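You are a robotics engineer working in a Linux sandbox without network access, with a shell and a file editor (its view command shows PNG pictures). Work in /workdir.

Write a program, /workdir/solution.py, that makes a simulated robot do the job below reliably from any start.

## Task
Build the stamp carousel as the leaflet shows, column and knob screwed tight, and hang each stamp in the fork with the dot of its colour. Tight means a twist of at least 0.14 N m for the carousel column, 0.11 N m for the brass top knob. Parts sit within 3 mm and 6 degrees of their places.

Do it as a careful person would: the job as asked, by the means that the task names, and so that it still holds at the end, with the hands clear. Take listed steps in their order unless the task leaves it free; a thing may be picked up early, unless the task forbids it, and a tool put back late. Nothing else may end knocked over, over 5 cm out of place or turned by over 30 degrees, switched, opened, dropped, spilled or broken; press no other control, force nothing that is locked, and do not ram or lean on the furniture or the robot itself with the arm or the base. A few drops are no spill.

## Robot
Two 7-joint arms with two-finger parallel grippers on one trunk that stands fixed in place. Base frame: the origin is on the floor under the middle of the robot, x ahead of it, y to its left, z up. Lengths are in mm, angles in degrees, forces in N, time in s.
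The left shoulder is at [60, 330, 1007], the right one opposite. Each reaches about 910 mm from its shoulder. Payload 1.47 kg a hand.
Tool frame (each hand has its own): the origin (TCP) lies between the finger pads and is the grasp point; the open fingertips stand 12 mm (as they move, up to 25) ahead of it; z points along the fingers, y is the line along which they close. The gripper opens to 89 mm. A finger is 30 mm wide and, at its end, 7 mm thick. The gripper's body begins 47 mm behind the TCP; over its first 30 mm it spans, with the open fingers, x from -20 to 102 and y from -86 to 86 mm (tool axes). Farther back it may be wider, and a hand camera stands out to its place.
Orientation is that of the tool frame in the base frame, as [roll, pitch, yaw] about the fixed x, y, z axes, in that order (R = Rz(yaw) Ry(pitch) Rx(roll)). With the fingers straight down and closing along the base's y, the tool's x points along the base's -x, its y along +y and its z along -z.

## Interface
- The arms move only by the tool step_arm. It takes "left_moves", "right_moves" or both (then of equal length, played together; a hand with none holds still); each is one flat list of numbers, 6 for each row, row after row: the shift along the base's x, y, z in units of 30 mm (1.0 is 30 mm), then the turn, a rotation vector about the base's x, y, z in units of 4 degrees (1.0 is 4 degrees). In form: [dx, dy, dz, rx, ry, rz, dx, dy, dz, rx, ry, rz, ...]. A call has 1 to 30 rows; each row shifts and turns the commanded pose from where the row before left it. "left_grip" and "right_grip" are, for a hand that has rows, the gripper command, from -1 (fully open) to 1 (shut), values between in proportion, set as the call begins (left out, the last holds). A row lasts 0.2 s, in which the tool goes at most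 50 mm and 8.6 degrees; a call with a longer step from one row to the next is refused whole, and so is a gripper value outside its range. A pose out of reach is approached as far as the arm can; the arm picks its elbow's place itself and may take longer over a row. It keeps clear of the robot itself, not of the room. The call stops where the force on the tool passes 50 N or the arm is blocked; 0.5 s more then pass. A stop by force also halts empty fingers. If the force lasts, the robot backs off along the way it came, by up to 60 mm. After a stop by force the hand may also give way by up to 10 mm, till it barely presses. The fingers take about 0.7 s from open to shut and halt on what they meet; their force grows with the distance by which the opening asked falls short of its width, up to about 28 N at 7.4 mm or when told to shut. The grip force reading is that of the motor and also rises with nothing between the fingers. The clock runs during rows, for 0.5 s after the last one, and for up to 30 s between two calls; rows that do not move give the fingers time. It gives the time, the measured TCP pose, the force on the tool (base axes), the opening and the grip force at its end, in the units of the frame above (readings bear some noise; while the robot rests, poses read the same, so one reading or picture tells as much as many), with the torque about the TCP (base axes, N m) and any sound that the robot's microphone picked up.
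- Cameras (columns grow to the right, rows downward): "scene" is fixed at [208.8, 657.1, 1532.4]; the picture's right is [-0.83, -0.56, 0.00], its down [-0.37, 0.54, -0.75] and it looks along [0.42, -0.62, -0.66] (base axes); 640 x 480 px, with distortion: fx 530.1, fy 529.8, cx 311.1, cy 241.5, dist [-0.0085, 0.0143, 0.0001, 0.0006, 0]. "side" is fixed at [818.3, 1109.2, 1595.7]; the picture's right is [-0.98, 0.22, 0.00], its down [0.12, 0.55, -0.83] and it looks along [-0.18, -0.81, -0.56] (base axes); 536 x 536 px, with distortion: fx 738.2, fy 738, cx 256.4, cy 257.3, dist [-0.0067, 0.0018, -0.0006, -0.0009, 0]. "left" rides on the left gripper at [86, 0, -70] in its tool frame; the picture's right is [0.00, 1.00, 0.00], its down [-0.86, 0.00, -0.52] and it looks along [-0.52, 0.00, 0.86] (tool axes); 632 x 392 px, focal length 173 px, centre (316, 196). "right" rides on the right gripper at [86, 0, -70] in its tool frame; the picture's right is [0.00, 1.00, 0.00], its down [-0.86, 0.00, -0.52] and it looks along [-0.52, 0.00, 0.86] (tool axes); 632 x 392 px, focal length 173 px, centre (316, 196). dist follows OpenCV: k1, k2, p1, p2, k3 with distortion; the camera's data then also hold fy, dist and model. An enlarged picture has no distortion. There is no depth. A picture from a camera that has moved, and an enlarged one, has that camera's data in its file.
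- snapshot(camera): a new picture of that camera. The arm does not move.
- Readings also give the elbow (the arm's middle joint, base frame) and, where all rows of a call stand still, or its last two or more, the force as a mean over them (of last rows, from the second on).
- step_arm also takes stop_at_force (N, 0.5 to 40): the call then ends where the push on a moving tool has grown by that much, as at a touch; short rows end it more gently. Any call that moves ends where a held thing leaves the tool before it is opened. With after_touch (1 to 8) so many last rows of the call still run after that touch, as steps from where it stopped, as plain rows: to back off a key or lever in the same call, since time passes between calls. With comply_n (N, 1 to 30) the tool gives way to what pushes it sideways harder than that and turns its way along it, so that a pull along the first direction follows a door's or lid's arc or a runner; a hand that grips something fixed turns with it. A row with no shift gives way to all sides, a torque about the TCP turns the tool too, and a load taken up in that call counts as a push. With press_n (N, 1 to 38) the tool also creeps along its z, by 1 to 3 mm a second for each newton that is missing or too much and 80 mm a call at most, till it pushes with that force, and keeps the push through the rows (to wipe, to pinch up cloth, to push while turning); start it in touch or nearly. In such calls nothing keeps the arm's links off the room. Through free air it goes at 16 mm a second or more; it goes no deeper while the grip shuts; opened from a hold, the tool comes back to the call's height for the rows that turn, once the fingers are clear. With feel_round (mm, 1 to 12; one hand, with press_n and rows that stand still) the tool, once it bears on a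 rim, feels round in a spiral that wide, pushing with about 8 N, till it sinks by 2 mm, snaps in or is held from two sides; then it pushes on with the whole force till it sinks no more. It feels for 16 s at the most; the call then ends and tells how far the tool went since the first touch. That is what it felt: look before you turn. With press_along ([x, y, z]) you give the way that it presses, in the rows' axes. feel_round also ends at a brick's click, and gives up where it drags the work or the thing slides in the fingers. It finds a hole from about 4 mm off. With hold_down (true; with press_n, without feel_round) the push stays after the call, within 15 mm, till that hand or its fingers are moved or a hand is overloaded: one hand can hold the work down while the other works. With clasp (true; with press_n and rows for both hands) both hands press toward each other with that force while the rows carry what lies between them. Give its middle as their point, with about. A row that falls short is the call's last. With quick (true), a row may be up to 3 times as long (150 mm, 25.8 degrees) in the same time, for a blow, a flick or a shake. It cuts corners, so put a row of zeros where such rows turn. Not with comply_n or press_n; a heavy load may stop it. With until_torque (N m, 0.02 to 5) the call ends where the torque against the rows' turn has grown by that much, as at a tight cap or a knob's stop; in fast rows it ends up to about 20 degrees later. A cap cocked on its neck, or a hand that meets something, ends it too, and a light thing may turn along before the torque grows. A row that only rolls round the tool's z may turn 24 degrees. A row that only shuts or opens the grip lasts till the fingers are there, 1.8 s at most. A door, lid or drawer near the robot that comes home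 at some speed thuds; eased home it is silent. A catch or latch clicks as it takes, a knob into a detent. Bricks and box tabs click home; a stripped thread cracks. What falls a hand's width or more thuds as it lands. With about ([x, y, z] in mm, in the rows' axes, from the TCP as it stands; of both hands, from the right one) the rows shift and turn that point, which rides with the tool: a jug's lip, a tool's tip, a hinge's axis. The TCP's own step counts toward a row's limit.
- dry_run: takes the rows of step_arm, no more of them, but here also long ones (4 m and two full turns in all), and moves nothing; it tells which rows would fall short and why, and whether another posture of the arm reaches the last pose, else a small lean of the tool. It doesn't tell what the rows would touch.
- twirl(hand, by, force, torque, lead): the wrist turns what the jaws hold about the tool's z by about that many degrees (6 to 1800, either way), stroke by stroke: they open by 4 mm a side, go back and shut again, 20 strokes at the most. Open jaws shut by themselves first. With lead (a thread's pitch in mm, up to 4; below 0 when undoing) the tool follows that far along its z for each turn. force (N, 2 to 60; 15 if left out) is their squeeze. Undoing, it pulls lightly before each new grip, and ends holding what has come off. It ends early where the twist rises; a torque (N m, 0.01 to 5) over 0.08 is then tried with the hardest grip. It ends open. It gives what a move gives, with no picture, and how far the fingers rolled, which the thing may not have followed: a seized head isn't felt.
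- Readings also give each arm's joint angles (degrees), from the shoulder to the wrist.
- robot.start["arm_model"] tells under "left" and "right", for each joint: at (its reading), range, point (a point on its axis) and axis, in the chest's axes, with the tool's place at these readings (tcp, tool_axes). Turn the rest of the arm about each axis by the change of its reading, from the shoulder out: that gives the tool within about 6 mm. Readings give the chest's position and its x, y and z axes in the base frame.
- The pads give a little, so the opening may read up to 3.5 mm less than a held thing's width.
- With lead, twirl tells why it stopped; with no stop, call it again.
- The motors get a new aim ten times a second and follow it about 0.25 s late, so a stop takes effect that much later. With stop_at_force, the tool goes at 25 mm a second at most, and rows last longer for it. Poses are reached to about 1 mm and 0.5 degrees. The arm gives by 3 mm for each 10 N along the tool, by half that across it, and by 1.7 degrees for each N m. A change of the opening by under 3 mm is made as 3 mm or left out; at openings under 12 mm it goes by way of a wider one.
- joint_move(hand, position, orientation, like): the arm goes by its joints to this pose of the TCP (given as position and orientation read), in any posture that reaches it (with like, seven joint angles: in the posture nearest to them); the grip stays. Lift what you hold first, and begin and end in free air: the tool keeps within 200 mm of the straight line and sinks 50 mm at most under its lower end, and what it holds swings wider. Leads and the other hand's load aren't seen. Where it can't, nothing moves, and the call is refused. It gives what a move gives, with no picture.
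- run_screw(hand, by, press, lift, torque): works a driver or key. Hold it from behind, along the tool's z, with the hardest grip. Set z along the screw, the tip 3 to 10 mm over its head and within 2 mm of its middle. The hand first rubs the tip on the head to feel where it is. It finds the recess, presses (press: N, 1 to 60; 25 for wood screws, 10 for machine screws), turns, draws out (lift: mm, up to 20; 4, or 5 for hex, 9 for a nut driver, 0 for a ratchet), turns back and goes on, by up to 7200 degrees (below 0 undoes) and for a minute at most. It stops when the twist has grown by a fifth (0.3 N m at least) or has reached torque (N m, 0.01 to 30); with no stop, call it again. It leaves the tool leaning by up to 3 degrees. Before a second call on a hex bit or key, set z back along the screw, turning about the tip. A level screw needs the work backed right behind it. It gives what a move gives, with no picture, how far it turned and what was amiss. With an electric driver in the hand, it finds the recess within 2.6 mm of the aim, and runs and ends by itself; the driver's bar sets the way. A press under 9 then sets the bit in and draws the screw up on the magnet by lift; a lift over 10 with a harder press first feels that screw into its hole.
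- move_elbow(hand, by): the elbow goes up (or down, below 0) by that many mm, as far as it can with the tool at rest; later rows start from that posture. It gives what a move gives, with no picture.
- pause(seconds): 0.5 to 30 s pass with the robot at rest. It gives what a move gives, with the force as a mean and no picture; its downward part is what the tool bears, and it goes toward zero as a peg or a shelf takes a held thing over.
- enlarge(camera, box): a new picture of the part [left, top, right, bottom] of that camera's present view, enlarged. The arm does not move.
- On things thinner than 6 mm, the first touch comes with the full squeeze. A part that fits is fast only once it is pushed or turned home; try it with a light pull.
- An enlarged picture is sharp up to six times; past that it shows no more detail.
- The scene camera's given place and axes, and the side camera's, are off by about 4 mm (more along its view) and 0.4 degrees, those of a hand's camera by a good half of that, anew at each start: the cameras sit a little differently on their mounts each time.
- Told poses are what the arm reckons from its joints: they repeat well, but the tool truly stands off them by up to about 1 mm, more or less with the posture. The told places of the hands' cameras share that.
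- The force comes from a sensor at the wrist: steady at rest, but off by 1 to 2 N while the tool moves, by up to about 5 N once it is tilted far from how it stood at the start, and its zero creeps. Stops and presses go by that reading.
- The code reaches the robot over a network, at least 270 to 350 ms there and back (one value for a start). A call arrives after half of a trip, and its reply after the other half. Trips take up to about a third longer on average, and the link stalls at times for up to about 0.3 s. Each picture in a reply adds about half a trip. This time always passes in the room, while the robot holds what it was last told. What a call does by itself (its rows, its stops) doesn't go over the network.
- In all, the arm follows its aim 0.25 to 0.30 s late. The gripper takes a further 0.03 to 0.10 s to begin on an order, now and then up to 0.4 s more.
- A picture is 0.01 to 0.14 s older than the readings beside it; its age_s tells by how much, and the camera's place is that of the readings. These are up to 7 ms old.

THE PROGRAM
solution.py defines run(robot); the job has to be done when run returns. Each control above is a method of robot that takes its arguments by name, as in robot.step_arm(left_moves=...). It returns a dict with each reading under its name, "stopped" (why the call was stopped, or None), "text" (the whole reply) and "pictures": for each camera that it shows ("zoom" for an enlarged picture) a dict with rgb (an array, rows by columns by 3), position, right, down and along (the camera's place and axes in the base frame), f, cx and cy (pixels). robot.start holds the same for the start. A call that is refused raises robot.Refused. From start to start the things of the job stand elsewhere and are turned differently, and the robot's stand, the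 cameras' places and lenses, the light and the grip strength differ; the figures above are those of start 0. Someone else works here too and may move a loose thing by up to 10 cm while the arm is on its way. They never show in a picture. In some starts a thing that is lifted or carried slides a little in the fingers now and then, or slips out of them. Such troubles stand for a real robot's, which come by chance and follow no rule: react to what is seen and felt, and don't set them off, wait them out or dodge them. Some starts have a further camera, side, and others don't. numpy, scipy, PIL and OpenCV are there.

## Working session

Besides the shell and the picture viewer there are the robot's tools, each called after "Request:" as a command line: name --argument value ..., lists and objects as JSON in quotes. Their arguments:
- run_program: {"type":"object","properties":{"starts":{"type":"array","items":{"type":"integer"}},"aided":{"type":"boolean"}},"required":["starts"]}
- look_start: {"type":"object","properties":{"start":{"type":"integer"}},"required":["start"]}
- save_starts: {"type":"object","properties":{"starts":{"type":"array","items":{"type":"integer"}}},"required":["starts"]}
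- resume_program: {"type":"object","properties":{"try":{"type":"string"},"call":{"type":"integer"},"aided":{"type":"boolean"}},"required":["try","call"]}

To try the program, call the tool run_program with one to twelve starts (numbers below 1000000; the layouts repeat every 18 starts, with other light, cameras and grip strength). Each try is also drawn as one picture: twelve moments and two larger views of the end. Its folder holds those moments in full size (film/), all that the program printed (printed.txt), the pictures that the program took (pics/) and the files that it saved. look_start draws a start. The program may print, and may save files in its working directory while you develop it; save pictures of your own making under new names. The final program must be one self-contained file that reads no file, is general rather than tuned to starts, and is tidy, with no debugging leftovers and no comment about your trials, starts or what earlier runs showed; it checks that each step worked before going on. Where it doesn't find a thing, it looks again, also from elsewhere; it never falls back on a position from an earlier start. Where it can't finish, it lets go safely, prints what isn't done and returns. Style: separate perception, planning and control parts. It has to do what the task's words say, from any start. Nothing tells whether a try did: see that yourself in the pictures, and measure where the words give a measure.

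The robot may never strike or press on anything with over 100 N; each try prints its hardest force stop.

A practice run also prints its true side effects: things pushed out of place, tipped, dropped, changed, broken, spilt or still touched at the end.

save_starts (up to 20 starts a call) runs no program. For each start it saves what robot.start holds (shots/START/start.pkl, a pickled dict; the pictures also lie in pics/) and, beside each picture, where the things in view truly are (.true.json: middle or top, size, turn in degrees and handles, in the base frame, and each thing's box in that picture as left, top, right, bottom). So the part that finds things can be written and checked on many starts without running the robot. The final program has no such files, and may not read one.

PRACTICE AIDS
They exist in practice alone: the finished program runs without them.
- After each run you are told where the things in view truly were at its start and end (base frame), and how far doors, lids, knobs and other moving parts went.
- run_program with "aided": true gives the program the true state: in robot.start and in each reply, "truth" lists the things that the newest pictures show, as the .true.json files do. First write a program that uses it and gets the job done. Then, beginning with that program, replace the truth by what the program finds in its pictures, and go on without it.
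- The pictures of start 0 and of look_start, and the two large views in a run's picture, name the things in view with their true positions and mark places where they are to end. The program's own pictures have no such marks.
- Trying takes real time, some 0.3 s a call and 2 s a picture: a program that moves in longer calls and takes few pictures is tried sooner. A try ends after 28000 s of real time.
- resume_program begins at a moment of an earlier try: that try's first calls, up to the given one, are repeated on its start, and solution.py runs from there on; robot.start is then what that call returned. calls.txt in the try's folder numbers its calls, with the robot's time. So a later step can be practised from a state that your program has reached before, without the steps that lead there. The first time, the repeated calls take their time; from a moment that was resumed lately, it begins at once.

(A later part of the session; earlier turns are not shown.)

```bash
cd /workdir && cat src/p3* src/p4*
```

```text
# ======================================================================================
# Planning: reach, clearance, routes, viewpoints, grasps and resting spots
# ======================================================================================

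UP = np.array([0.0, 0.0, 1.0])
WRIST_BACK, WRIST_ASIDE, UPPER_ARM, FOREARM, REACH = 246.4, 76.0, 297.6, 351.2, 640.0
AMPLE = 30.0                    # clearances are counted up to this
LEANS = (0, 10, 20, 30, 40)
SPINS = np.arange(0, 360, 15)
ENTRY_RING, ENTRY_LIFT = 100.0, 10.0    # where a stamp begins its way into the fork


def unit(vectors):
    return vectors / (np.linalg.norm(vectors, axis=-1, keepdims=True) + 1e-9)


def dot(a, b):
    return (a * b).sum(-1, keepdims=True)


class Posture:
    """The arm's shape at a stack of hand poses, with the elbow up."""

    def __init__(self, hand, poses):
        tool = tool_frame(poses)
        along = tool[:, :3, 2]
        flange = tool[:, :3, 3] - WRIST_BACK * along - SHOULDERS[hand]
        forearm = unit(flange * (1, 1, 0)) - 0.05 * UP
        for _ in range(3):
            outward = unit(forearm - dot(forearm, along) * along)
            wrist = flange - WRIST_ASIDE * outward
            span = np.linalg.norm(wrist, axis=1, keepdims=True)
            bend = np.arccos(np.clip((FOREARM ** 2 + span ** 2 - UPPER_ARM ** 2) / (2 * FOREARM * span), -1, 1))
            pitch = np.arcsin(wrist[:, 2:] / span) - bend - np.radians(12.75)
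            level = unit(wrist * (1, 1, 0))
            forearm = level * np.cos(pitch) + UP * np.sin(pitch)
        self.span, self.level, self.forearm, self.wrist = span[:, 0], level, forearm, wrist + SHOULDERS[hand]
        self.wrist_bend = np.degrees(np.arccos(np.clip(dot(forearm, along)[:, 0], -1, 1)))
        self.wrist_roll = np.degrees(np.arccos(np.clip(dot(outward, tool[:, :3, 0])[:, 0], -1, 1)))
        bent_to = unit(along - dot(along, forearm) * forearm)
        overhand = dot(bent_to, level * np.sin(pitch) - UP * np.cos(pitch))[:, 0] > 0.2
        self.regular = (self.wrist_bend > 14) & overhand & (self.span > 280)
        self.reachable = self.regular & (self.span < REACH) & (self.wrist_roll < 150)

    @property
    def strain(self):
        return (2 * ramp(self.span, REACH - 25, REACH) + 2 * ramp(self.wrist_roll, 100, 150)
                + self.wrist_roll / 180 + 2 * ramp(self.wrist_bend, 30, 14))


def bearing(hand, place):
    return np.degrees(np.arctan2(place[1] - SHOULDERS[hand][1], place[0] - SHOULDERS[hand][0]))


def unwound(hand, q):
    """The same pose with its azimuth within half a turn of the arm's own direction."""
    toward = bearing(hand, q)
    return np.r_[q[:3], toward + wrap(q[3] - toward), q[4]]


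def within_reach(hand, poses):
    """The poses drawn toward the shoulder by as much as they lie out of reach."""
    poses = np.array(poses, float)
    for _ in range(3):
        posture = Posture(hand, poses)
        poses[:, :3] -= posture.level * 1.05 * np.maximum(posture.span - REACH, 0)[:, None]
    return poses


def clearance(scene, hand, poses, opening, load=None, without=()):
    """For each pose: the least gap between hand, forearm or load and all that stands about."""
    skin = hand_skin(int(round(opening)))
    if load:
        skin = np.concatenate([skin, carry(load[1], load[0].skin)])
    posture = Posture(hand, poses)
    forearm = posture.wrist[:, None] - posture.forearm[:, None] * np.arange(0, 240, 30)[:, None]
    points = np.concatenate([carry(tool_frame(poses), skin), forearm], 1)
    girth = np.tile(np.r_[np.zeros(len(skin)), np.full(forearm.shape[1], 58.0)], len(poses))
    owner = np.repeat(np.arange(len(poses)), points.shape[1])
    points = points.reshape(-1, 3)
    bottom = points[:, 2] - girth
    gaps = np.minimum(bottom.reshape(len(poses), -1).min(1) - scene.floor(), AMPLE)
    for part in scene.placed(without):
        corners = carry(part.pose, np.concatenate([solid.corners for solid in part.bulk]))
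        low, high = corners.min(0) - AMPLE, corners.max(0) + AMPLE
        near = np.flatnonzero(bottom < high[2])
        for axis in (1, 0):
            along = points[near, axis]
            near = near[(along + girth[near] > low[axis]) & (along - girth[near] < high[axis])]
        if len(near):
            local = carry(inverse(part.pose), points[near])
            np.minimum.at(gaps, owner[near], np.min([s.distance(local) for s in part.bulk], 0) - girth[near])
    wall = (scene.wall() - points[:, 0] - girth).reshape(len(poses), -1).min(1)
    return np.minimum(gaps, wall)


def measure(poses, stride, swing):
    """The length walked along these poses, in steps of so many mm or degrees."""
    steps = np.diff(poses, axis=0)
    lengths = np.maximum(np.linalg.norm(steps[:, :3], axis=1) / stride, np.hypot(steps[:, 3], steps[:, 4]) / swing)
    return np.r_[0, np.cumsum(lengths + 1e-9)]


def resample(poses, walked, stops):
    return np.stack([np.interp(stops, walked, column) for column in np.transpose(poses)], -1)


def plan_route(scene, hand, start, goal, opening, load=None):
    """Poses from start to goal: up, across and down, where possible over all the loose things."""
    goal = unwound(hand, goal)
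    skin = hand_skin(int(round(opening)))
    if load:
        skin = np.concatenate([skin, carry(load[1], load[0].skin)])
    hang = start[2] - carry(tool_frame(start), skin)[:, 2].min()
    is_far = np.linalg.norm(goal[:2] - start[:2]) > 40
    wanted = min(20.0, clearance(scene, hand, np.array([start, goal]), opening, load).min() - 1)
    routes = []
    for rise, inward in itertools.product((0, 25, 50, 80, 120, 170, 230), (0, 90, 180)):
        height = max(start[2], goal[2]) + rise
        above = [np.r_[q[:2], height, q[3:]] for q in (start, goal)]
        middle = shifted((above[0] + above[1]) / 2, (-inward, 0, 0))
        corners = np.array([start, above[0], middle, above[1], goal])
        too_low = max(0.0, scene.tallest_loose() + 15 + hang - height) * is_far
        routes.append((measure(corners, 1, np.inf)[-1] + 4 * too_low, corners))
    if not is_far:
        routes.append((0.0, np.array([start, goal])))
    best = (-np.inf, None)
    for _, corners in sorted(routes, key=lambda route: route[0]):
        walked = measure(corners, 9, 4)
        poses = resample(corners, walked, np.linspace(0, walked[-1], int(walked[-1]) + 3))
        poses[1:-1] = within_reach(hand, poses[1:-1])
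        if Posture(hand, poses[1:-1]).regular.all():
            gap = clearance(scene, hand, poses[1:-1], opening, load).min()
            if gap >= wanted:
                return poses
            best = max(best, (gap, poses), key=lambda option: option[0])
    if best[0] < min(4.0, wanted):
        raise Trouble("there is no free way for the %s hand" % hand)
    return best[1]


def plan_viewpoint(scene, hand, view, part, wish, distance, tilts=None, sight=None):
    """A hand pose from which the camera sees the part well, turned much as the wished pose is.

    The sight, if given, is the wished direction of the part in the picture (down, right)."""
    targets = carry(part.pose, np.concatenate([solid.corners[::7] for solid in part.marks]))
    middle = (targets.min(0) + targets.max(0)) / 2
    options = np.array(list(itertools.product(
        (0, -25, 25, -50, 50, -90, 90, -130, 130), tilts or (wish[4],), (1, 1.2, 1.45, 1.8),
        (-42, -34, -26, -14, 0), (0, -20, 20, -40, 40))), float)
    turn, tilt, far, down, right = options.T
    poses = np.c_[np.zeros((len(options), 3)), wish[3] + turn, tilt]
    eyes = tool_frame(poses) @ CAMERA_MOUNT
    rays = unit(np.c_[np.tan(np.radians(right)), np.tan(np.radians(down)), np.ones(len(options))])
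    rays = np.einsum("nij,nj->ni", eyes[:, :3, :3], rays)
    poses[:, :3] = middle - distance * far[:, None] * rays - eyes[:, :3, 3]
    posture = Posture(hand, poses)
    cost = np.abs(turn) / 25 + np.abs(tilt - wish[4]) / 10 + 6 * (far - 1) + posture.strain / 2
    if sight is None:
        cost += 12 * (1 + rays[:, 2]) + np.abs(right) / 20
    else:
        cost += np.hypot(down - sight[0], right - sight[1]) / 10
    order = [k for k in np.argsort(cost) if posture.reachable[k]]
    best = (np.inf, None)
    for first in range(0, len(order), 30):
        batch = order[first:first + 30]
        for k, gap in zip(batch, clearance(scene, hand, poses[batch], view.opening, view.load)):
            if cost[k] >= best[0]:
                return best[1]
            if gap > 15:
                trial = View(view.camera, tool_frame(poses[k]), view.opening, view.load)
                hidden = 1 - trial.shows(trial.cover(scene, part), targets).mean()
                best = min(best, (cost[k] + 20 * hidden, poses[k]), key=lambda option: option[0])
    if best[1] is None:
        raise Trouble("the %s hand can't get a view of the %s" % (hand, part.name))
    return best[1]


def plan_label_view(scene, hand, view, stamp):
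    """A hand pose from which the camera faces one of the stamp's long sides."""
    middle, poses, costs = stamp.place + 10 * UP, [], []
    for side, swing, slope, distance, turn, tilt in itertools.product(
            (-90, 90), (0, -35, 35), (45, 55), (220, 290), range(-120, 121, 30), (0, 20, 35)):
        ray = heading(yaw_of(stamp.pose) + side + swing) * np.cos(np.radians(slope)) + UP * np.sin(np.radians(slope))
        q = np.array([0, 0, 0, bearing(hand, middle) + turn, tilt])
        eye = tool_frame(q) @ CAMERA_MOUNT
        sight = -ray @ eye[:3, :3]
        if sight[2] > 0.65 and -0.7 < sight[1] / sight[2] < 0.05:
            poses.append(shifted(q, middle + distance * ray - eye[:3, 3]))
            costs.append(abs(swing) / 35 + slope / 10 + distance / 70 + abs(turn) / 60 - 4 * sight[2])
    poses = np.array(poses)[np.argsort(costs)]
    poses = poses[Posture(hand, poses).reachable]
    for q in poses[clearance(scene, hand, poses, view.opening) > 20] if len(poses) else ():
        trial = View(view.camera, tool_frame(q), view.opening)
        if trial.shows(trial.cover(scene, stamp), carry(stamp.pose, stamp.solids[0].corners)).all():
            return q
    raise Trouble("the %s's label can't be seen" % stamp.name)


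def opening_for(part):
    return part.width + 22.0


def hover_for(part):
    """How far over its grasp the hand waits and looks."""
    return part.height - part.lowest_tip + 28.0


def grasp_frame(part, lean, spin):
    """The part's frame in the tool's, held as deep as the fingertips' lower corner allows."""
    sine, cosine = np.sin(np.radians(lean)), np.cos(np.radians(lean))
    aside = -10 * sine
    depth = FINGERTIP - (part.grip_height - part.lowest_tip - (12 + aside) * sine) / cosine
    tool = tool_frame((0, 0, part.grip_height, spin, lean)) @ frame((-aside, 0, -min(depth, FINGERTIP - 3)))
    return inverse(tool)


def holding_pose(part, pose, grasp):
    """The hand pose that brings the held part to this pose; exact at the point where it joins."""
    joint = np.array([0, 0, STAMP_HANG - 10 if part.name.endswith("stamp") else 0.0])
    q = tool_pose(pose @ inverse(grasp))
    return shifted(q, carry(pose, joint) - carry(tool_frame(q) @ grasp, joint))


def stage_costs(scene, hand, part, poses, stages, spare=0.0):
    """The cost of working at each pose, infinite where it can't be done.

    The stages are the shifts from the pose that the hand must reach too."""
    cost = (poses[:, 4] / 10) ** 2
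    for shift in stages:
        posture = Posture(hand, poses + np.r_[shift, 0, 0])
        cost = cost + np.where(posture.reachable & (posture.span < REACH - spare), posture.strain / len(stages), np.inf)
    for shift in stages:
        alive = np.flatnonzero(np.isfinite(cost))
        if len(alive):
            gaps = clearance(scene, hand, poses[alive] + np.r_[shift, 0, 0], opening_for(part), without=[part])
            cost[alive] += np.where(gaps > 1.0 + spare / 8, ramp(gaps, 20, 0) * 4 / len(stages), np.inf)
    return cost


def grasp_costs(scene, hand, part, pose, stages, leans=LEANS, spare=0.0):
    """stage_costs for each lean (rows) and spin (columns) of the hand on the part at this pose."""
    cost = np.full((len(LEANS), len(SPINS)), np.inf)
    for row, lean in enumerate(LEANS):
        if lean in leans:
            poses = np.array([tool_pose(pose @ inverse(grasp_frame(part, lean, spin))) for spin in SPINS])
            cost[row] = stage_costs(scene, hand, part, poses, stages, spare)
    return cost


def table_costs(scene, hand, part, pose, spare=0.0):
    return grasp_costs(scene, hand, part, pose, [0 * UP, hover_for(part) * UP], spare=spare)


def entry_shift(scene, seat):
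    """From a stamp's seat to where it begins its way in."""
    return unit((seat[:3, 3] - scene.wheel.place) * (1, 1, 0)) * (ENTRY_RING - FORK_RING) + ENTRY_LIFT * UP


def seat_costs(scene, hand, part, seat=None, spare=0.0):
    seat = scene.seat(part) if seat is None else seat
    if part in scene.stamps:
        stages = [0 * UP, entry_shift(scene, seat), entry_shift(scene, seat) + 55 * UP, 35 * UP]
        return grasp_costs(scene, hand, part, seat, stages, LEANS[:4], spare)
    stages = [0 * UP, (40 if part is scene.wheel else 22) * UP]
    return grasp_costs(scene, hand, part, seat, stages, LEANS[:3] if part is scene.wheel else (0,), spare)


def free_spots(scene, part):
    """Places for the part amid the others, where the table surely is; the nearest come first."""
    others = scene.placed(without=[part, scene.leaflet])
    low, high = scene.table_span
    spots = np.array(list(itertools.product(np.arange(low[0], high[0], 22), np.arange(low[1], high[1], 22), [TABLE])))
    room = np.min([np.linalg.norm(spots[:, :2] - other.place[:2], axis=1) - other.radius for other in others], 0)
    room = np.minimum(room, np.linalg.norm(spots[:, :2] - scene.foot.place[:2], axis=1) - 105)
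    room = np.minimum(room, -carry(inverse(frame(scene.leaflet.place, yaw_of(scene.leaflet.pose))), spots)[:, 0])
    order = np.argsort(np.linalg.norm(spots - scene.foot.place, axis=1))
    return spots[order][room[order] > part.radius + 25]


class Transfer:
    """One carry: which hand takes the part how, and the pose at which it lets go."""

    def __init__(self, hand, lean, spin, target, is_final):
        self.hand, self.lean, self.spin, self.target, self.is_final = hand, lean, spin, target, is_final


def turn_table(first, second):
    """Costs of two works with one grasp, by (lean, spin at the first, turn of the part between)."""
    return np.stack([first + np.roll(second, -k, 1) for k in range(len(SPINS))], -1)


def cheapest(costs, hands):
    """(cost, hand, lean, spin, turn) of the least entry among the hands' turn tables."""
    index = np.unravel_index(np.argmin(costs), costs.shape)
    return costs[index], hands[index[0]], LEANS[index[1]], SPINS[index[2]], SPINS[index[3]]


def plan_transfer(scene, part, turn_costs, bias, aside=False):
    """The next carry of a part: to its seat if one grasp does for both ends, else to a spot between.

    turn_costs rates each turn of the part on its seat, bias each (hand, lean, spin). With aside,
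    the part only has to get away from the foot."""
    hands = list(SHOULDERS)
    takes = [table_costs(scene, hand, part, part.pose) + bias[k] for k, hand in enumerate(hands)]
    best = (np.inf, None)
    if not aside:
        seat = scene.seat(part)
        puts = [seat_costs(scene, hand, part) for hand in hands]
        cost, hand, lean, spin, turn = cheapest(np.array(list(map(turn_table, takes, puts))) + turn_costs, hands)
        best = (cost, Transfer(hand, lean, spin, seat @ frame(yaw=turn), True))
    usable = 0
    for spot in free_spots(scene, part):
        if best[0] < 18 + usable / 3 or usable == 30:
            break
        rests = [table_costs(scene, hand, part, frame(spot), spare=8.0) for hand in hands]
        costs = np.array(list(map(turn_table, takes, rests)))
        if not aside:
            onward = np.array(list(map(turn_table, puts, rests))).min((0, 1, 2))
            costs = costs + np.min([np.roll(onward, k) + turn_costs[k] for k in range(len(SPINS))], 0)
        cost, hand, lean, spin, turn = cheapest(costs, hands)
        usable += np.isfinite(cost)
        if cost + 14 < best[0]:
            best = (cost + 14, Transfer(hand, lean, spin, frame(spot, turn), False))
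    if not np.isfinite(best[0]):
        raise Trouble("no grasp can bring the %s to its place" % part.name)
    return best[1]


def plan_rest(scene, hand, part, grasp):
    """A pose on the table at which the hand can put down what it holds."""
    best = (np.inf, None)
    for count, spot in enumerate(free_spots(scene, part)):
        poses = np.array([holding_pose(part, frame(spot, yaw), grasp) for yaw in SPINS])
        costs = stage_costs(scene, hand, part, poses, [0 * UP, hover_for(part) * UP], 8.0) + count / 10
        best = min(best, (costs.min(), frame(spot, SPINS[costs.argmin()])), key=lambda option: option[0])
    if not np.isfinite(best[0]):
        raise Trouble("there is no room to put down the " + part.name)
    return best[1]


def wheel_turn_costs(scene):
    """For each turn of the wheel on the column: how awkward the stamps' carries would then be."""
    bare = Scene()
    bare.leaflet.pose, bare.wheel.pose, bare.is_surveyed = scene.leaflet.pose, scene.seat(scene.wheel), True
    bare.forks, total = {COLOURS[0]: 0.0}, np.zeros(len(SPINS))
    takes = {stamp: [table_costs(bare, hand, stamp, stamp.pose) for hand in SHOULDERS]
             for stamp in scene.stamps if stamp.pose is not None}
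    for k, direction in enumerate(SPINS):
        bare.forks[COLOURS[0]] = direction
        puts = np.array([seat_costs(bare, hand, bare.stamps[0]) for hand in SHOULDERS])
        for stamp in takes:
            turn = (k - int(scene.forks[stamp.paint] // 15)) % len(SPINS)
            total[turn] += min((puts + takes[stamp]).min(), puts.min() + 16, 40)
    return (total - total.min()) / 3


def plan_screwing(scene, part, hand_now):
    """The hand and the upright pose on the part's axis from which to screw it."""
    options = []
    for hand in SHOULDERS:
        q = tool_pose(part.pose @ inverse(grasp_frame(part, 0, 0)))
        q[3:] = bearing(hand, q), 0.0
        poses = np.array([q + (0, 0, 0, turn, 0) for turn in range(-135, 136, 45)])
        cost = stage_costs(scene, hand, part, poses, [0 * UP]).max()
        options.append((cost + 5 * (hand != hand_now), hand, q))
    cost, hand, q = min(options, key=lambda option: option[0])
    if not np.isfinite(cost):
        raise Trouble("no hand can stand upright over the " + part.name)
    return hand, q


class PegSearch:
    """Where a peg may stand from its measured place, given the spots at which the part has caught.

    The gaps tell for each rim, from the top down, how near the part must be to pass it."""

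    def __init__(self, gaps):
        self.gaps, self.spots = gaps, grid(3.5, 0.125)
        distance = np.linalg.norm(self.spots, axis=1)
        self.belief = np.exp(-(distance / 0.6) ** 2 / 2) + 0.06 * np.exp(-(distance / 1.4) ** 2 / 2)

    def best_offset(self):
        side = int(np.sqrt(len(self.spots)))
        chance = cv2.GaussianBlur(self.belief.reshape(side, side), (0, 0), 0.7 * self.gaps[-1] / 0.125)
        return self.spots[chance.argmax()]

    def note_catch(self, offset, rim):
        distance = np.linalg.norm((self.spots - offset)[:, :2], axis=1)
        passes = [0.02 + 0.93 * ramp(distance, 1.25 * gap + 0.1, 0.75 * gap - 0.1) for gap in self.gaps]
        self.belief *= np.prod(passes[:rim] + [1 - passes[rim]], 0)
        self.belief /= self.belief.max()

# ======================================================================================
# Control: one arm's moves, grips and pictures
# ======================================================================================

STILL = [0.0] * 6
SIDE_STIFFNESS = 6.7            # N for each mm that the arm gives across the tool


class Dropped(Trouble):
    """The held part has left the fingers."""


class Arm:
    def __init__(self, robot, hand, readings):
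        self.robot, self.hand, self.readings = robot, hand, readings
        self.camera = Camera()
        self.load = None        # (part, its frame in the tool's) while something is held
        self.aim = self.tool    # the commanded pose, from which the rows count
        self.easy_joints = [*self.reading("joint angles")[:6], 0.0]
        model = robot.start["arm_model"][hand]
        self.roll_sense = np.sign(np.dot(model["axis"][6], model["tool_axes"][2]))

    def call(self, control, **arguments):
        try:
            reply = getattr(self.robot, control)(**arguments)
        except self.robot.Refused as refusal:
            raise Trouble("%s was refused: %s" % (control, refusal))
        self.readings.update(reply)
        return reply

    def reading(self, name):
        return np.array(self.readings[self.hand + "_" + name], float)

    @property
    def opening(self):
        return float(self.reading("width"))

    @property
    def tool(self):
        roll, pitch, yaw = self.reading("orientation")
        return frame(self.reading("position"), yaw, pitch, roll)

    @property
    def q(self):
        """The hand's commanded pose, with the azimuth on the turn that the wrist's last joint is on."""
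        q = tool_pose(self.aim)
        guess = bearing(self.hand, q) - self.roll_sense * self.reading("joint angles")[6]
        q[3] = guess + wrap(q[3] - guess)
        return q

    @property
    def view(self):
        return View(self.camera, self.tool, self.opening, self.load)

    def twist(self):
        """The torque on the tool about its own z."""
        return float(self.reading("wrist_torque") @ self.tool[:3, 2])

    def play(self, poses, rests=2, **options):
        """Go through the poses, one a row. Returns why the move was stopped, or None."""
        tools = np.concatenate([self.aim[None], tool_frame(poses)])
        turns = Rotation.from_matrix(tools[1:, :3, :3] @ tools[:-1, :3, :3].transpose(0, 2, 1))
        rows = np.c_[np.diff(tools[:, :3, 3], axis=0) / 30, turns.as_rotvec(degrees=True) / 4].tolist()
        rows += [STILL] * rests
        for first in range(0, len(rows), 30):
            moves = {self.hand + "_moves": [value for row in rows[first:first + 30] for value in row]}
            stopped = self.call("step_arm", **moves, **options)["stopped"]
            if stopped:
                break
        # Single readings scatter more than the arm strays, so they correct the aim only in part.
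        error = inverse(tools[-1]) @ self.tool
        error = np.r_[error[:3, 3], Rotation.from_matrix(error[:3, :3]).as_rotvec(degrees=True)]
        is_astray = stopped or np.linalg.norm(error[:3]) > 3 or np.linalg.norm(error[3:]) > 2
        self.aim = self.tool if is_astray else tools[-1] @ nudge(error * (0.3 if rests == 2 else 0))
        self.check_load()
        return stopped

    def check_load(self):
        if self.load and self.opening < self.load[0].width - 5:
            part, self.load = self.load[0], None
            part.pose, part.is_lost = frame(self.reading("position") * (1, 1, 0) + TABLE * UP), True
            raise Dropped("the %s slipped out of the fingers" % part.name)

    def follow(self, route, stride=36.0):
        """Go along a route in free air, starting and ending softly."""
        walked = measure(route, stride, 7.0)
        count = int(np.ceil(walked[-1] + 1.5))
        pace = np.minimum(np.minimum(np.arange(1, count + 1), np.arange(count, 0, -1)) / 2.3, 1)
        stopped = self.play(resample(route, walked, walked[-1] * np.cumsum(pace) / pace.sum()))
        if stopped or np.linalg.norm(self.q[:3] - route[-1][:3]) > 6 or abs(wrap(self.q[3] - route[-1][3])) > 4:
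            raise Trouble("the %s hand did not get there (%s)" % (self.hand, stopped))

    def line(self, goal, stride):
        start = self.q
        goal = np.r_[goal[:3], start[3] + wrap(goal[3] - start[3]), goal[4]]
        return np.linspace(start, goal, int(measure(np.array([start, goal]), stride, 5.0)[-1]) + 2)

    def move(self, goal, stride=20.0):
        self.follow(self.line(goal, stride), stride)

    def rise(self, height, stride=20.0):
        self.move(within_reach(self.hand, [raised(self.q, height)])[0], stride)

    def feel(self, goal, force=3.0, stride=1.0):
        """Move in a straight line until something is touched. Returns whether it was."""
        line = self.line(goal, stride)
        if not self.play(line[1:], rests=1, stop_at_force=force):
            return False
        way = unit(line[-1, :3] - line[0, :3])
        self.aim = tool_frame(shifted(np.r_[line[0, :3], line[-1, 3:]], way * (way @ (self.q[:3] - line[0, :3]))))
        return True

    def sink(self, height, free_force):
        """Lower the hand to this height, or as far as it goes, giving way to what pushes it sideways."""
        for _ in range(5):
            if not self.feel(np.r_[self.q[:2], height - 2.5, self.q[3:]], 3.0, 1.2) or self.q[2] < height + 1.5:
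                return
            push = (self.reading("force") - free_force) * (1, 1, 0)
            self.play([shifted(self.q, push / SIDE_STIFFNESS)])

    def set_fingers(self, opening):
        command = float(np.clip(1 - 2 * opening / 89, -1, 1))
        self.call("step_arm", **{self.hand + "_moves": STILL, self.hand + "_grip": command})

    def open(self, opening):
        self.load = None
        if abs(self.opening - opening) > 3:
            self.set_fingers(opening)

    def twirl(self, **arguments):
        reply = self.call("twirl", hand=self.hand, **arguments)
        self.aim = self.tool
        return reply

    def untangle(self):
        """Bring the arm's joints back toward the middle of their ranges; the hand must be in free air."""
        if np.abs(self.reading("joint angles")[[0, 2, 4]]).max() > 100:
            self.call("joint_move", hand=self.hand, position=self.reading("position").tolist(),
                      orientation=self.reading("orientation").tolist(), like=self.easy_joints)
            self.aim = self.tool

    def picture(self, points=None, box=None):
        """A picture enlarged on these points or on a box of the camera's view, else the whole view."""
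        if points is not None:
            pixels = self.view.project(points)
            low, high = np.clip(pixels.min(0) - 6, 0, PICTURE), np.clip(pixels.max(0) + 6, 0, PICTURE)
            half = np.array(PICTURE) / 2 * max(((high - low) / PICTURE).max(), 1 / 6)
            middle = np.clip((low + high) / 2, half, PICTURE - half)
            box = np.r_[middle - half, middle + half].round()
        if box is None:
            data = self.call("snapshot", camera=self.hand)["pictures"][self.hand]
        else:
            data = self.call("enlarge", camera=self.hand, box=[int(edge) for edge in box])["pictures"]["zoom"]
        self.check_load()
        return Picture(self.camera, data, self.opening, self.load)
```

```bash
cd /workdir && cat src/p5*
```

```text
# ======================================================================================
# The job
# ======================================================================================

SURVEY = {"right": [(470, -60, 1120, 0, 35), (450, -330, 1120, 0, 35)],
          "left": [(450, 330, 1120, 0, 35), (470, 60, 1120, 0, 35)]}
SECOND_SURVEY = {"right": [(560, -230, 1120, 0, 35), (370, -130, 1120, 0, 35), (400, -470, 1120, 0, 35)],
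                 "left": [(400, 470, 1120, 0, 35), (370, 130, 1120, 0, 35), (560, 230, 1120, 0, 35)]}
SURVEY_BOX = (96, 0, 536, 273)
PARKED = {"left": (400, 500, 1130, 25, 0), "right": (400, -500, 1130, -25, 0)}
# For calibrating: the hand's turn and tilt, the distance, and where in the picture the foot shall lie.
FOOT_VIEWS = ((0, 30, 270, (-14, 20)), (0, 30, 370, (-26, -20)), (-110, 0, 270, None), (-60, 0, 235, None),
              (0, 0, 270, (0, 0)), (60, 0, 235, (0, 0)), (110, 0, 270, None))
# What a part can catch on, from the top down: the height over its seat, and how near it must be to pass.
RIMS = {"column": ((14.0, 0.6),), "wheel": ((33.0, 2.3), (22.0, 0.4)), "knob": ((11.0, 0.6),)}
# The thread's lead, how high over its seat the part stands when put on, and the twist that counts as tight.
THREADS = {"column": (1.25, 5.5, 0.14), "knob": (1.0, 6.0, 0.11)}


def extent(part, pose, margin=0.0):
    """Points that span a part at this pose, for framing a picture."""
    corners = carry(pose, np.concatenate([solid.corners for solid in part.marks]))
    return np.concatenate([corners + margin * heading(angle) for angle in (0, 90, 180, 270)])


class Job:
    def __init__(self, robot):
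        readings = dict(robot.start)
        self.arms = {hand: Arm(robot, hand, readings) for hand in SHOULDERS}
        self.arm = None
        self.scene = Scene()
        self.uncalibrated = list(SHOULDERS)
        self.chance = np.random.default_rng(0)
        self.failures = 0       # in the step at hand; plans are varied the more, the more there were

    # ---- getting about ----

    def travel(self, goal):
        arm = self.arm
        route = plan_route(self.scene, arm.hand, arm.q, np.asarray(goal, float), arm.opening, arm.load)
        arm.follow(route, 28.0 if arm.load else 36.0)

    def park(self):
        if self.arm:
            self.travel(PARKED[self.arm.hand])
            self.arm.untangle()
            self.arm = None

    def use(self, hand):
        """One arm works at a time; the other waits at its side."""
        if self.arm is not self.arms[hand]:
            self.park()
            self.arm = self.arms[hand]
        return self.arm

    def nearest_arm(self, part):
        spans = {hand: np.linalg.norm(part.place - SHOULDERS[hand]) - 80 * (self.arms[hand] is self.arm)
                 for hand in SHOULDERS}
        return self.use(min(spans, key=spans.get))

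    def this_arm_first(self, hands):
        return sorted(hands, key=lambda hand: self.arms[hand] is not self.arm)

    # ---- finding and measuring ----

    def survey(self, poses):
        pictures = []
        for hand in self.this_arm_first(poses):
            arm = self.use(hand)
            for q in poses[hand]:
                self.travel(q)
                pictures.append(arm.picture(box=SURVEY_BOX))
            if hand in self.uncalibrated:
                learn_table_tint(pictures[-len(poses[hand]):])
        return pictures

    def get_ready(self):
        """Find the leaflet and the foot, and on the foot how each hand's camera sits on its mount."""
        scene = self.scene
        for hand in self.this_arm_first(SHOULDERS):
            self.use(hand).rise(1130 - self.arm.q[2])
        pictures = self.survey(SECOND_SURVEY if self.failures % 2 else SURVEY)
        scene.leaflet.pose = scene.foot.pose = None
        scene.leaflet.pose = find_leaflet(scene, pictures)
        scene.foot.pose = find_foot_roughly(scene, pictures)
        if scene.leaflet.pose is None or scene.foot.pose is None:
            raise Trouble("the leaflet or the foot was not found")
        for hand in self.this_arm_first(self.uncalibrated):
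            self.calibrate(hand)

    def calibrate(self, hand):
        arm, scene, pictures = self.use(hand), self.scene, []
        for turn, tilt, distance, sight in FOOT_VIEWS:
            wish = (0, 0, 0, bearing(hand, scene.foot.place) + turn, tilt)
            self.travel(plan_viewpoint(scene, hand, arm.view, scene.foot, wish, distance, sight=sight))
            pictures.append(arm.picture(extent(scene.foot, scene.foot.pose, 14)))
        if not calibrate_camera(scene, pictures):
            raise Trouble("the %s camera's views of the foot don't agree" % hand)
        self.uncalibrated.remove(hand)

    def take_stock(self):
        """Find all the parts, before any hand goes low."""
        scene, pictures = self.scene, []
        for poses in (SURVEY, SECOND_SURVEY):
            missing = [part for part in scene.parts if part.pose is None]
            pictures += self.survey(poses) if missing else []
            for part in missing:
                self.spot(part, pictures, WORK_AREA)
        if scene.column.pose is None:
            self.find(scene.column)
        places = [part.place for part in scene.placed(without=[scene.leaflet])]
        scene.table_span, scene.is_surveyed = (np.min(places, 0), np.max(places, 0)), True

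    def spot(self, part, pictures, area, least=None):
        """Look for a part standing in an area of the table, and note what is seen of it."""
        score, pose = find_upright(self.scene, part, pictures, area)
        if score < (least or part.least_clarity):
            return False
        self.note(part, pose, pictures)
        return True

    def note(self, part, pose, pictures):
        """Take over a new pose, keeping track of the label's side and the forks' colours."""
        scene, before = self.scene, part.pose
        if part in scene.stamps:
            if before is not None and abs(wrap(yaw_of(pose) - yaw_of(before))) > 90:
                pose = pose @ frame(yaw=180)
            if (before is None or part.is_lost or abs(wrap(yaw_of(pose) - yaw_of(before))) > 20
                    or np.linalg.norm(pose[:3, 3] - part.place) > 12):
                part.label = 0.0
            part.label += label_evidence(scene, part, pictures, pose)
            if part.label < 0:
                pose, part.label = pose @ frame(yaw=180), -part.label
        if part is scene.wheel:
            pose = read_dots(scene, pictures, pose)
        if before is not None and (part.mounted or part is scene.foot):
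            for other in scene.placed():
                if other in scene.stamps and other.mounted:
                    other.pose = pose @ inverse(before) @ other.pose
                elif other is not part and (other.mounted or other is scene.foot):
                    other.pose = frame(pose[:3, 3] - before[:3, 3]) @ other.pose
        part.pose, part.is_lost = pose, False

    def look_at(self, part, distance, margin, wish=None):
        """A picture of a part from a good viewpoint."""
        arm = self.arm
        tilts = None if arm.load else (0, 15, 30)
        wish = arm.q if wish is None else wish
        self.travel(plan_viewpoint(self.scene, arm.hand, arm.view, part, wish, distance, tilts))
        return arm.picture(extent(part, part.pose, margin))

    def look_round(self, part, radius):
        """Look for a part from two sides, within a radius of where it is believed to be."""
        arm = self.nearest_arm(part)
        arm.open(89)
        toward = bearing(arm.hand, part.place)
        pictures = [self.look_at(part, 200 + radius, radius, (0, 0, 0, toward + turn, 15)) for turn in (-40, 40)]
        return self.spot(part, pictures, around(part.place, radius))

    def find(self, part):
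        """Look for a part round where it was, then all over the table."""
        part.is_lost, pictures = True, []
        if part.pose is not None and self.look_round(part, 130):
            return
        for poses in (SURVEY, SECOND_SURVEY):
            pictures += self.survey(poses)
            if self.spot(part, pictures, WORK_AREA, 0.35) and self.look_round(part, 30):
                return
            part.is_lost = True
        raise Trouble("the %s was not found" % part.name)

    def read_label(self, stamp):
        """Look at a stamp's long side until it is clear which one bears the label."""
        for _ in range(2):
            if stamp.label <= 0.5:
                arm = self.nearest_arm(stamp)
                self.travel(plan_label_view(self.scene, arm.hand, arm.view, stamp))
                if not self.spot(stamp, [arm.picture(extent(stamp, stamp.pose, 25))], around(stamp.place, 15)):
                    self.find(stamp)

    def moved_things(self):
        """The loose parts in plain view that are not where they were."""
        picture, scene, moved = self.arm.picture(), self.scene, []
        for part in scene.placed(without=[scene.leaflet]):
            if not part.mounted and not part.is_lost:
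                look = Look(scene, part, [picture])
                points = carry(part.pose, part.skin)
                in_view = picture.shows(look.covers[0], points).mean() > 0.8 and picture.scale(part.place) > 0.6
                if in_view and look.match(part.pose, grid(4.5, 1.5), 2.0).max() < 0.2:
                    moved.append(part)
        return moved

    def measure_load(self):
        """See how the part sits in the fingers now."""
        arm = self.arm
        part, grasp = arm.load
        score, grasp = find_in_fingers(self.scene, arm.picture(extent(part, arm.tool @ grasp, 12)))
        if score < 0.3:
            raise Trouble("the %s is not seen to sit in the fingers as it should" % part.name)
        arm.load = (part, grasp)

    def measure_carousel(self, base, wish, turns):
        """Measure the topmost piece of the carousel from close by; the rest goes along with it."""
        scene = self.scene
        distance = {scene.foot: 190, scene.column: 210, scene.wheel: 150}[base]
        pictures = [self.look_at(base, distance, 12, wish + (0, 0, 0, turn, 0)) for turn in turns]
        yaws = range(-28, 29, 4) if base is scene.wheel else (0,)
        score, pose = find_near(scene, base, pictures, base.pose, 7, yaws)
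        if score < base.least_clarity:
            scene.foot.is_lost = True
            raise Trouble("the %s is not where it was" % base.name)
        self.note(base, pose, pictures)

    # ---- taking and putting ----

    def grip(self, part, grasp):
        """From over the part, go down and shut the fingers on it."""
        arm = self.arm
        goal = holding_pose(part, part.pose, grasp)
        arm.move(raised(goal, hover_for(part) - 20))
        if arm.feel(goal, 4.0, 4.0):
            mishap = "the fingers met something on the way to the " + part.name
        else:
            arm.play([goal])
            grasp = inverse(arm.tool) @ part.pose
            arm.set_fingers(0)
            mishap = abs(arm.opening - part.width) > 3.5 and "the grip on the %s failed" % part.name
        if mishap:
            arm.open(opening_for(part))
            arm.move(raised(goal, hover_for(part)))
            part.is_lost = not part.mounted
            raise Trouble(mishap)
        arm.load = (part, frame((0, -carry(grasp, (0, 0, part.grip_height))[1], 0)) @ grasp)
        part.pose, part.mounted = None, False

    def pick(self, part, plan):
        """Take the part. Returns False, with the hand empty, if things stand otherwise than planned."""
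        arm = self.use(plan.hand)
        grasp, planned = grasp_frame(part, plan.lean, plan.spin), part.pose
        arm.open(opening_for(part))
        self.travel(raised(holding_pose(part, planned, grasp), hover_for(part)))
        moved = [other for other in self.moved_things() if other is not part]
        if not self.spot(part, [arm.picture(extent(part, planned, 14))], around(part.place, 12)):
            moved.append(part)
        for other in moved:
            self.find(other)
        if moved or np.linalg.norm(part.place - planned[:3, 3]) > 6 or abs(wrap(yaw_of(part.pose) - yaw_of(planned))) > 9:
            return False
        self.grip(part, grasp)
        arm.rise(25, 12.0)
        return True

    def release(self, part):
        """Open the fingers, note where the part stays, and rise clear of it."""
        arm = self.arm
        part.pose = arm.tool @ arm.load[1]
        arm.open(opening_for(part))
        arm.rise(hover_for(part) - 10)

    def set_down(self, target):
        arm = self.arm
        part = arm.load[0]
        self.travel(raised(holding_pose(part, target, arm.load[1]), 25))
        self.measure_load()
        goal = holding_pose(part, target, arm.load[1])
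        arm.move(raised(goal, 15))
        if arm.feel(raised(goal, 4), 3.0, 3.0) or not arm.feel(raised(goal, -5), 2.5):
            raise Trouble("the table was not felt where it should be")
        self.release(part)
        part.pose = frame(part.place * (1, 1, 0) + TABLE * UP, yaw_of(part.pose))

    def fetch(self, part, turn_costs, aside=False):
        """Get the part into a hand that can mount it, by way of the table if need be. Returns its target."""
        for _ in range(7):
            for lost in (self.scene.foot, part):
                if lost.pose is None or lost.is_lost:
                    self.find(lost)
            if part in self.scene.stamps:
                self.read_label(part)
            bias = self.chance.uniform(0, 3 * self.failures, (2, len(LEANS), len(SPINS)))
            bias += np.array([self.arms[hand] is not self.arm for hand in SHOULDERS])[:, None, None]
            plan = plan_transfer(self.scene, part, turn_costs, bias, aside)
            if self.pick(part, plan):
                if plan.is_final:
                    return plan.target
                self.set_down(plan.target)
                if aside:
                    return None
        raise Trouble("the %s could not be taken" % part.name)

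    # ---- the leaflet's steps ----

    def poke(self, aim, start, depth):
        """From a height over the aim, lower the held part to a lesser one. Returns where the hand got."""
        arm = self.arm
        above = np.r_[arm.q[:2], aim[2] + start, arm.q[3:]]
        arm.play(np.concatenate([arm.line(above, 4.0)[1:], [raised(aim, start)]]))
        arm.feel(raised(aim, depth), 3.0, 1.0 if start - depth < 10 else 1.4)
        return arm.tool[:3, 3]

    def thread_on(self, part, base, rest):
        """Put the part on its peg, where it comes to rest so high over its seat. Where it catches on a
        rim, it is lifted and tried at the likeliest other spot."""
        scene, rims = self.scene, RIMS[part.name]
        yaw = yaw_of(self.fetch(part, wheel_turn_costs(scene) if part is scene.wheel else np.zeros(len(SPINS))))
        arm, top, last = self.arm, rims[0][0], rims[-1][0]
        self.measure_carousel(base, holding_pose(part, scene.seat(part) @ frame(yaw=yaw), arm.load[1]), (60, -30))
        seat = scene.seat(part) @ frame(yaw=yaw)
        self.travel(raised(holding_pose(part, seat, arm.load[1]), top + 16))
        self.measure_load()
        goal, free_force = holding_pose(part, seat, arm.load[1]), arm.reading("force")
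        arm.move(raised(goal, top + 6))
        # A touch well off the middle tells how high the peg's top really is.
        goal[2] = self.poke(shifted(goal, (rims[0][1] + 2.5) * heading(goal[3] + 90)), top + 6, top - 5)[2] - top
        if abs(goal[2] - holding_pose(part, seat, arm.load[1])[2]) > 3.5:
            raise Trouble("the %s's peg was not felt where it should be" % part.name)
        search = PegSearch([gap for _, gap in rims])
        for _ in range(30):
            offset = self.poke(shifted(goal, search.best_offset()), top + 2, last - 3.5) - goal[:3]
            if offset[2] < last - 1.5:
                arm.sink(goal[2] + rest, free_force)
                if arm.q[2] - goal[2] < rest + 2:
                    return
            search.note_catch(offset, int(np.argmin([abs(offset[2] - height) for height, _ in rims])))
        raise Trouble("the %s would not go on" % part.name)

    def mount(self, part, base, rest):
        """Put a part on the carousel and let go; the peg's place as it was felt is taken over."""
        scene = self.scene
        self.thread_on(part, base, rest)
        held = self.arm.tool @ self.arm.load[1]
        self.note(scene.foot, frame(held[:3, 3] * (1, 1, 0) + TABLE * UP), [])
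        part.pose, part.mounted = scene.seat(part) @ frame(rest * UP, yaw_of(held)), True
        self.arm.open(opening_for(part))

    def fasten(self, part, base):
        """Put on the column or the knob, and screw it tight."""
        scene = self.scene
        lead, rest, tight = THREADS[part.name]
        if not part.mounted:
            self.mount(part, base, rest)
        hand, q = plan_screwing(scene, part, self.arm and self.arm.hand)
        arm = self.use(hand)
        arm.open(opening_for(part))
        if np.linalg.norm(arm.q[:3] - q[:3]) > 12:
            self.travel(raised(q, hover_for(part)))
        arm.move(np.r_[q[:3], arm.q[3], 0])
        for _ in range(int(rest / lead / 2) + 3):
            reply = arm.twirl(by=720, force=25, torque=tight + 0.06, lead=lead)
            if reply["stopped"]:
                break
        part.pose = scene.seat(part)
        twist = self.tighten(part, tight + 0.06)
        arm.open(opening_for(part))
        arm.rise(hover_for(part) - 10)
        if twist < tight + 0.015:
            raise Trouble("the %s took a twist of only %.2f N m" % (part.name, twist))

    def tighten(self, part, aim):
        """Turn on with the hardest grip until the wrist feels the twist aimed at. Returns the most felt."""
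        arm = self.arm
        arm.open(part.width + 10)
        q = plan_screwing(self.scene, part, arm.hand)[1] + (0, 0, 0, 20, 0)
        arm.follow(np.array([arm.q, q]))
        slack, most = arm.twist(), 0.0
        arm.set_fingers(0)
        if abs(arm.opening - part.width) > 3.5:
            part.mounted, part.is_lost = False, True
            return 0.0
        for _ in range(16):
            arm.play([arm.q - (0, 0, 0, 2.5, 0)])
            most = max(most, abs(arm.twist() - slack))
            if most >= aim:
                break
        return most

    def clear_foot(self):
        """Move away what the wheel would overhang or crowd."""
        scene = self.scene
        for part in [scene.knob, *scene.stamps]:
            if part.pose is not None and np.linalg.norm(part.place - scene.foot.place) < 132:
                self.fetch(part, None, aside=True)

    def put_wheel(self):
        self.clear_foot()
        self.mount(self.scene.wheel, self.scene.column, 0.0)
        self.arm.rise(hover_for(self.scene.wheel) - 10)

    def slide_in(self, stamp):
        """Carry the stamp to the mouth of its fork, and along the fork to its end."""
        scene = self.scene
        self.fetch(stamp, np.where(SPINS == 0, 0, np.inf))
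        arm = self.arm
        self.measure_carousel(scene.wheel, holding_pose(stamp, scene.seat(stamp), arm.load[1]), (0,))
        seat = scene.seat(stamp)
        self.travel(shifted(holding_pose(stamp, seat, arm.load[1]), entry_shift(scene, seat)))
        self.measure_load()
        goal = holding_pose(stamp, seat, arm.load[1])
        entry = shifted(goal, entry_shift(scene, seat))
        arm.move(entry)
        if arm.feel(raised(goal, ENTRY_LIFT), 2.5, 2.5):
            arm.move(entry, 8.0)
            raise Trouble("the %s met something on its way into the fork" % stamp.name)

    def lift_off(self, stamp):
        """Take a stamp that hangs askew, and bring it over the end of its fork again."""
        scene, hands = self.scene, list(SHOULDERS)
        costs = np.array([seat_costs(scene, hand, stamp) for hand in hands])[..., None]
        _, hand, lean, spin, _ = cheapest(costs + self.chance.uniform(0, 1, costs.shape), hands)
        arm, grasp = self.use(hand), grasp_frame(stamp, lean, spin)
        arm.open(opening_for(stamp))
        self.travel(raised(holding_pose(stamp, stamp.pose, grasp), hover_for(stamp)))
        self.grip(stamp, grasp)
        arm.rise(ENTRY_LIFT / 2, 5.0)
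        arm.feel(raised(holding_pose(stamp, scene.seat(stamp), arm.load[1]), ENTRY_LIFT / 2), 2.5)

    def hang(self, stamp):
        """Hang a stamp in its fork, or put it right there."""
        if (stamp.mounted or stamp.is_lost) and stamp not in self.review():
            return
        if stamp.mounted:
            self.lift_off(stamp)
        else:
            self.slide_in(stamp)
        self.arm.feel(raised(holding_pose(stamp, self.scene.seat(stamp), self.arm.load[1]), -2.5), 2.0)
        self.release(stamp)
        stamp.mounted = True
        if stamp in self.review():
            raise Trouble("the %s does not hang right" % stamp.name)

    def review(self):
        """Look at the carousel from above. Returns the stamps that don't hang where they belong."""
        scene = self.scene
        arm = self.nearest_arm(scene.wheel)
        pictures = [self.look_at(scene.wheel, 190, 45, arm.q + (0, 0, 0, turn, 0)) for turn in (0, 50)]
        score, pose = find_near(scene, scene.wheel, pictures, scene.wheel.pose, 7, range(-28, 29, 4))
        if score < scene.wheel.least_clarity:
            raise Trouble("the wheel is not seen where it should be")
        self.note(scene.wheel, pose, pictures)
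        wrong = []
        for stamp in scene.stamps:
            seat = scene.seat(stamp)
            if stamp.mounted or stamp.is_lost:
                below = stamp.pose if stamp.is_lost else frame(seat[:3, 3] * (1, 1, 0) + TABLE * UP)
                stamp.mounted = True
                score, pose = find_near(scene, stamp, pictures, seat, 16)
                stamp.mounted, stamp.is_lost = score > 0.4, score <= 0.4
                stamp.pose = pose if stamp.mounted else below
            if not stamp.mounted or np.linalg.norm(stamp.place - seat[:3, 3]) > 2.2:
                wrong.append(stamp)
        return wrong

    # ---- the whole ----

    def attempt(self, step, *arguments, tries=5):
        for self.failures in range(tries):
            try:
                self.free_hand()
                return step(*arguments)
            except Trouble as trouble:
                print("trouble:", trouble)
        raise Trouble("%s failed %d times" % (step.__name__.replace("_", " "), tries))

    def free_hand(self):
        """Put back on the table whatever is still held."""
        arm = self.arm
        if arm and arm.load:
            arm.rise(20, 10.0)
            self.set_down(plan_rest(self.scene, arm.hand, *arm.load))

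    def build(self):
        scene = self.scene
        self.attempt(self.get_ready)
        self.attempt(self.take_stock)
        self.attempt(self.fasten, scene.column, scene.foot)
        self.attempt(self.put_wheel)
        self.attempt(self.fasten, scene.knob, scene.wheel)
        for stamp in scene.stamps:
            self.attempt(self.hang, stamp)
        self.attempt(self.park)


def run(robot):
    job = Job(robot)
    try:
        job.build()
    except Trouble as trouble:
        print("not done:", trouble)
```

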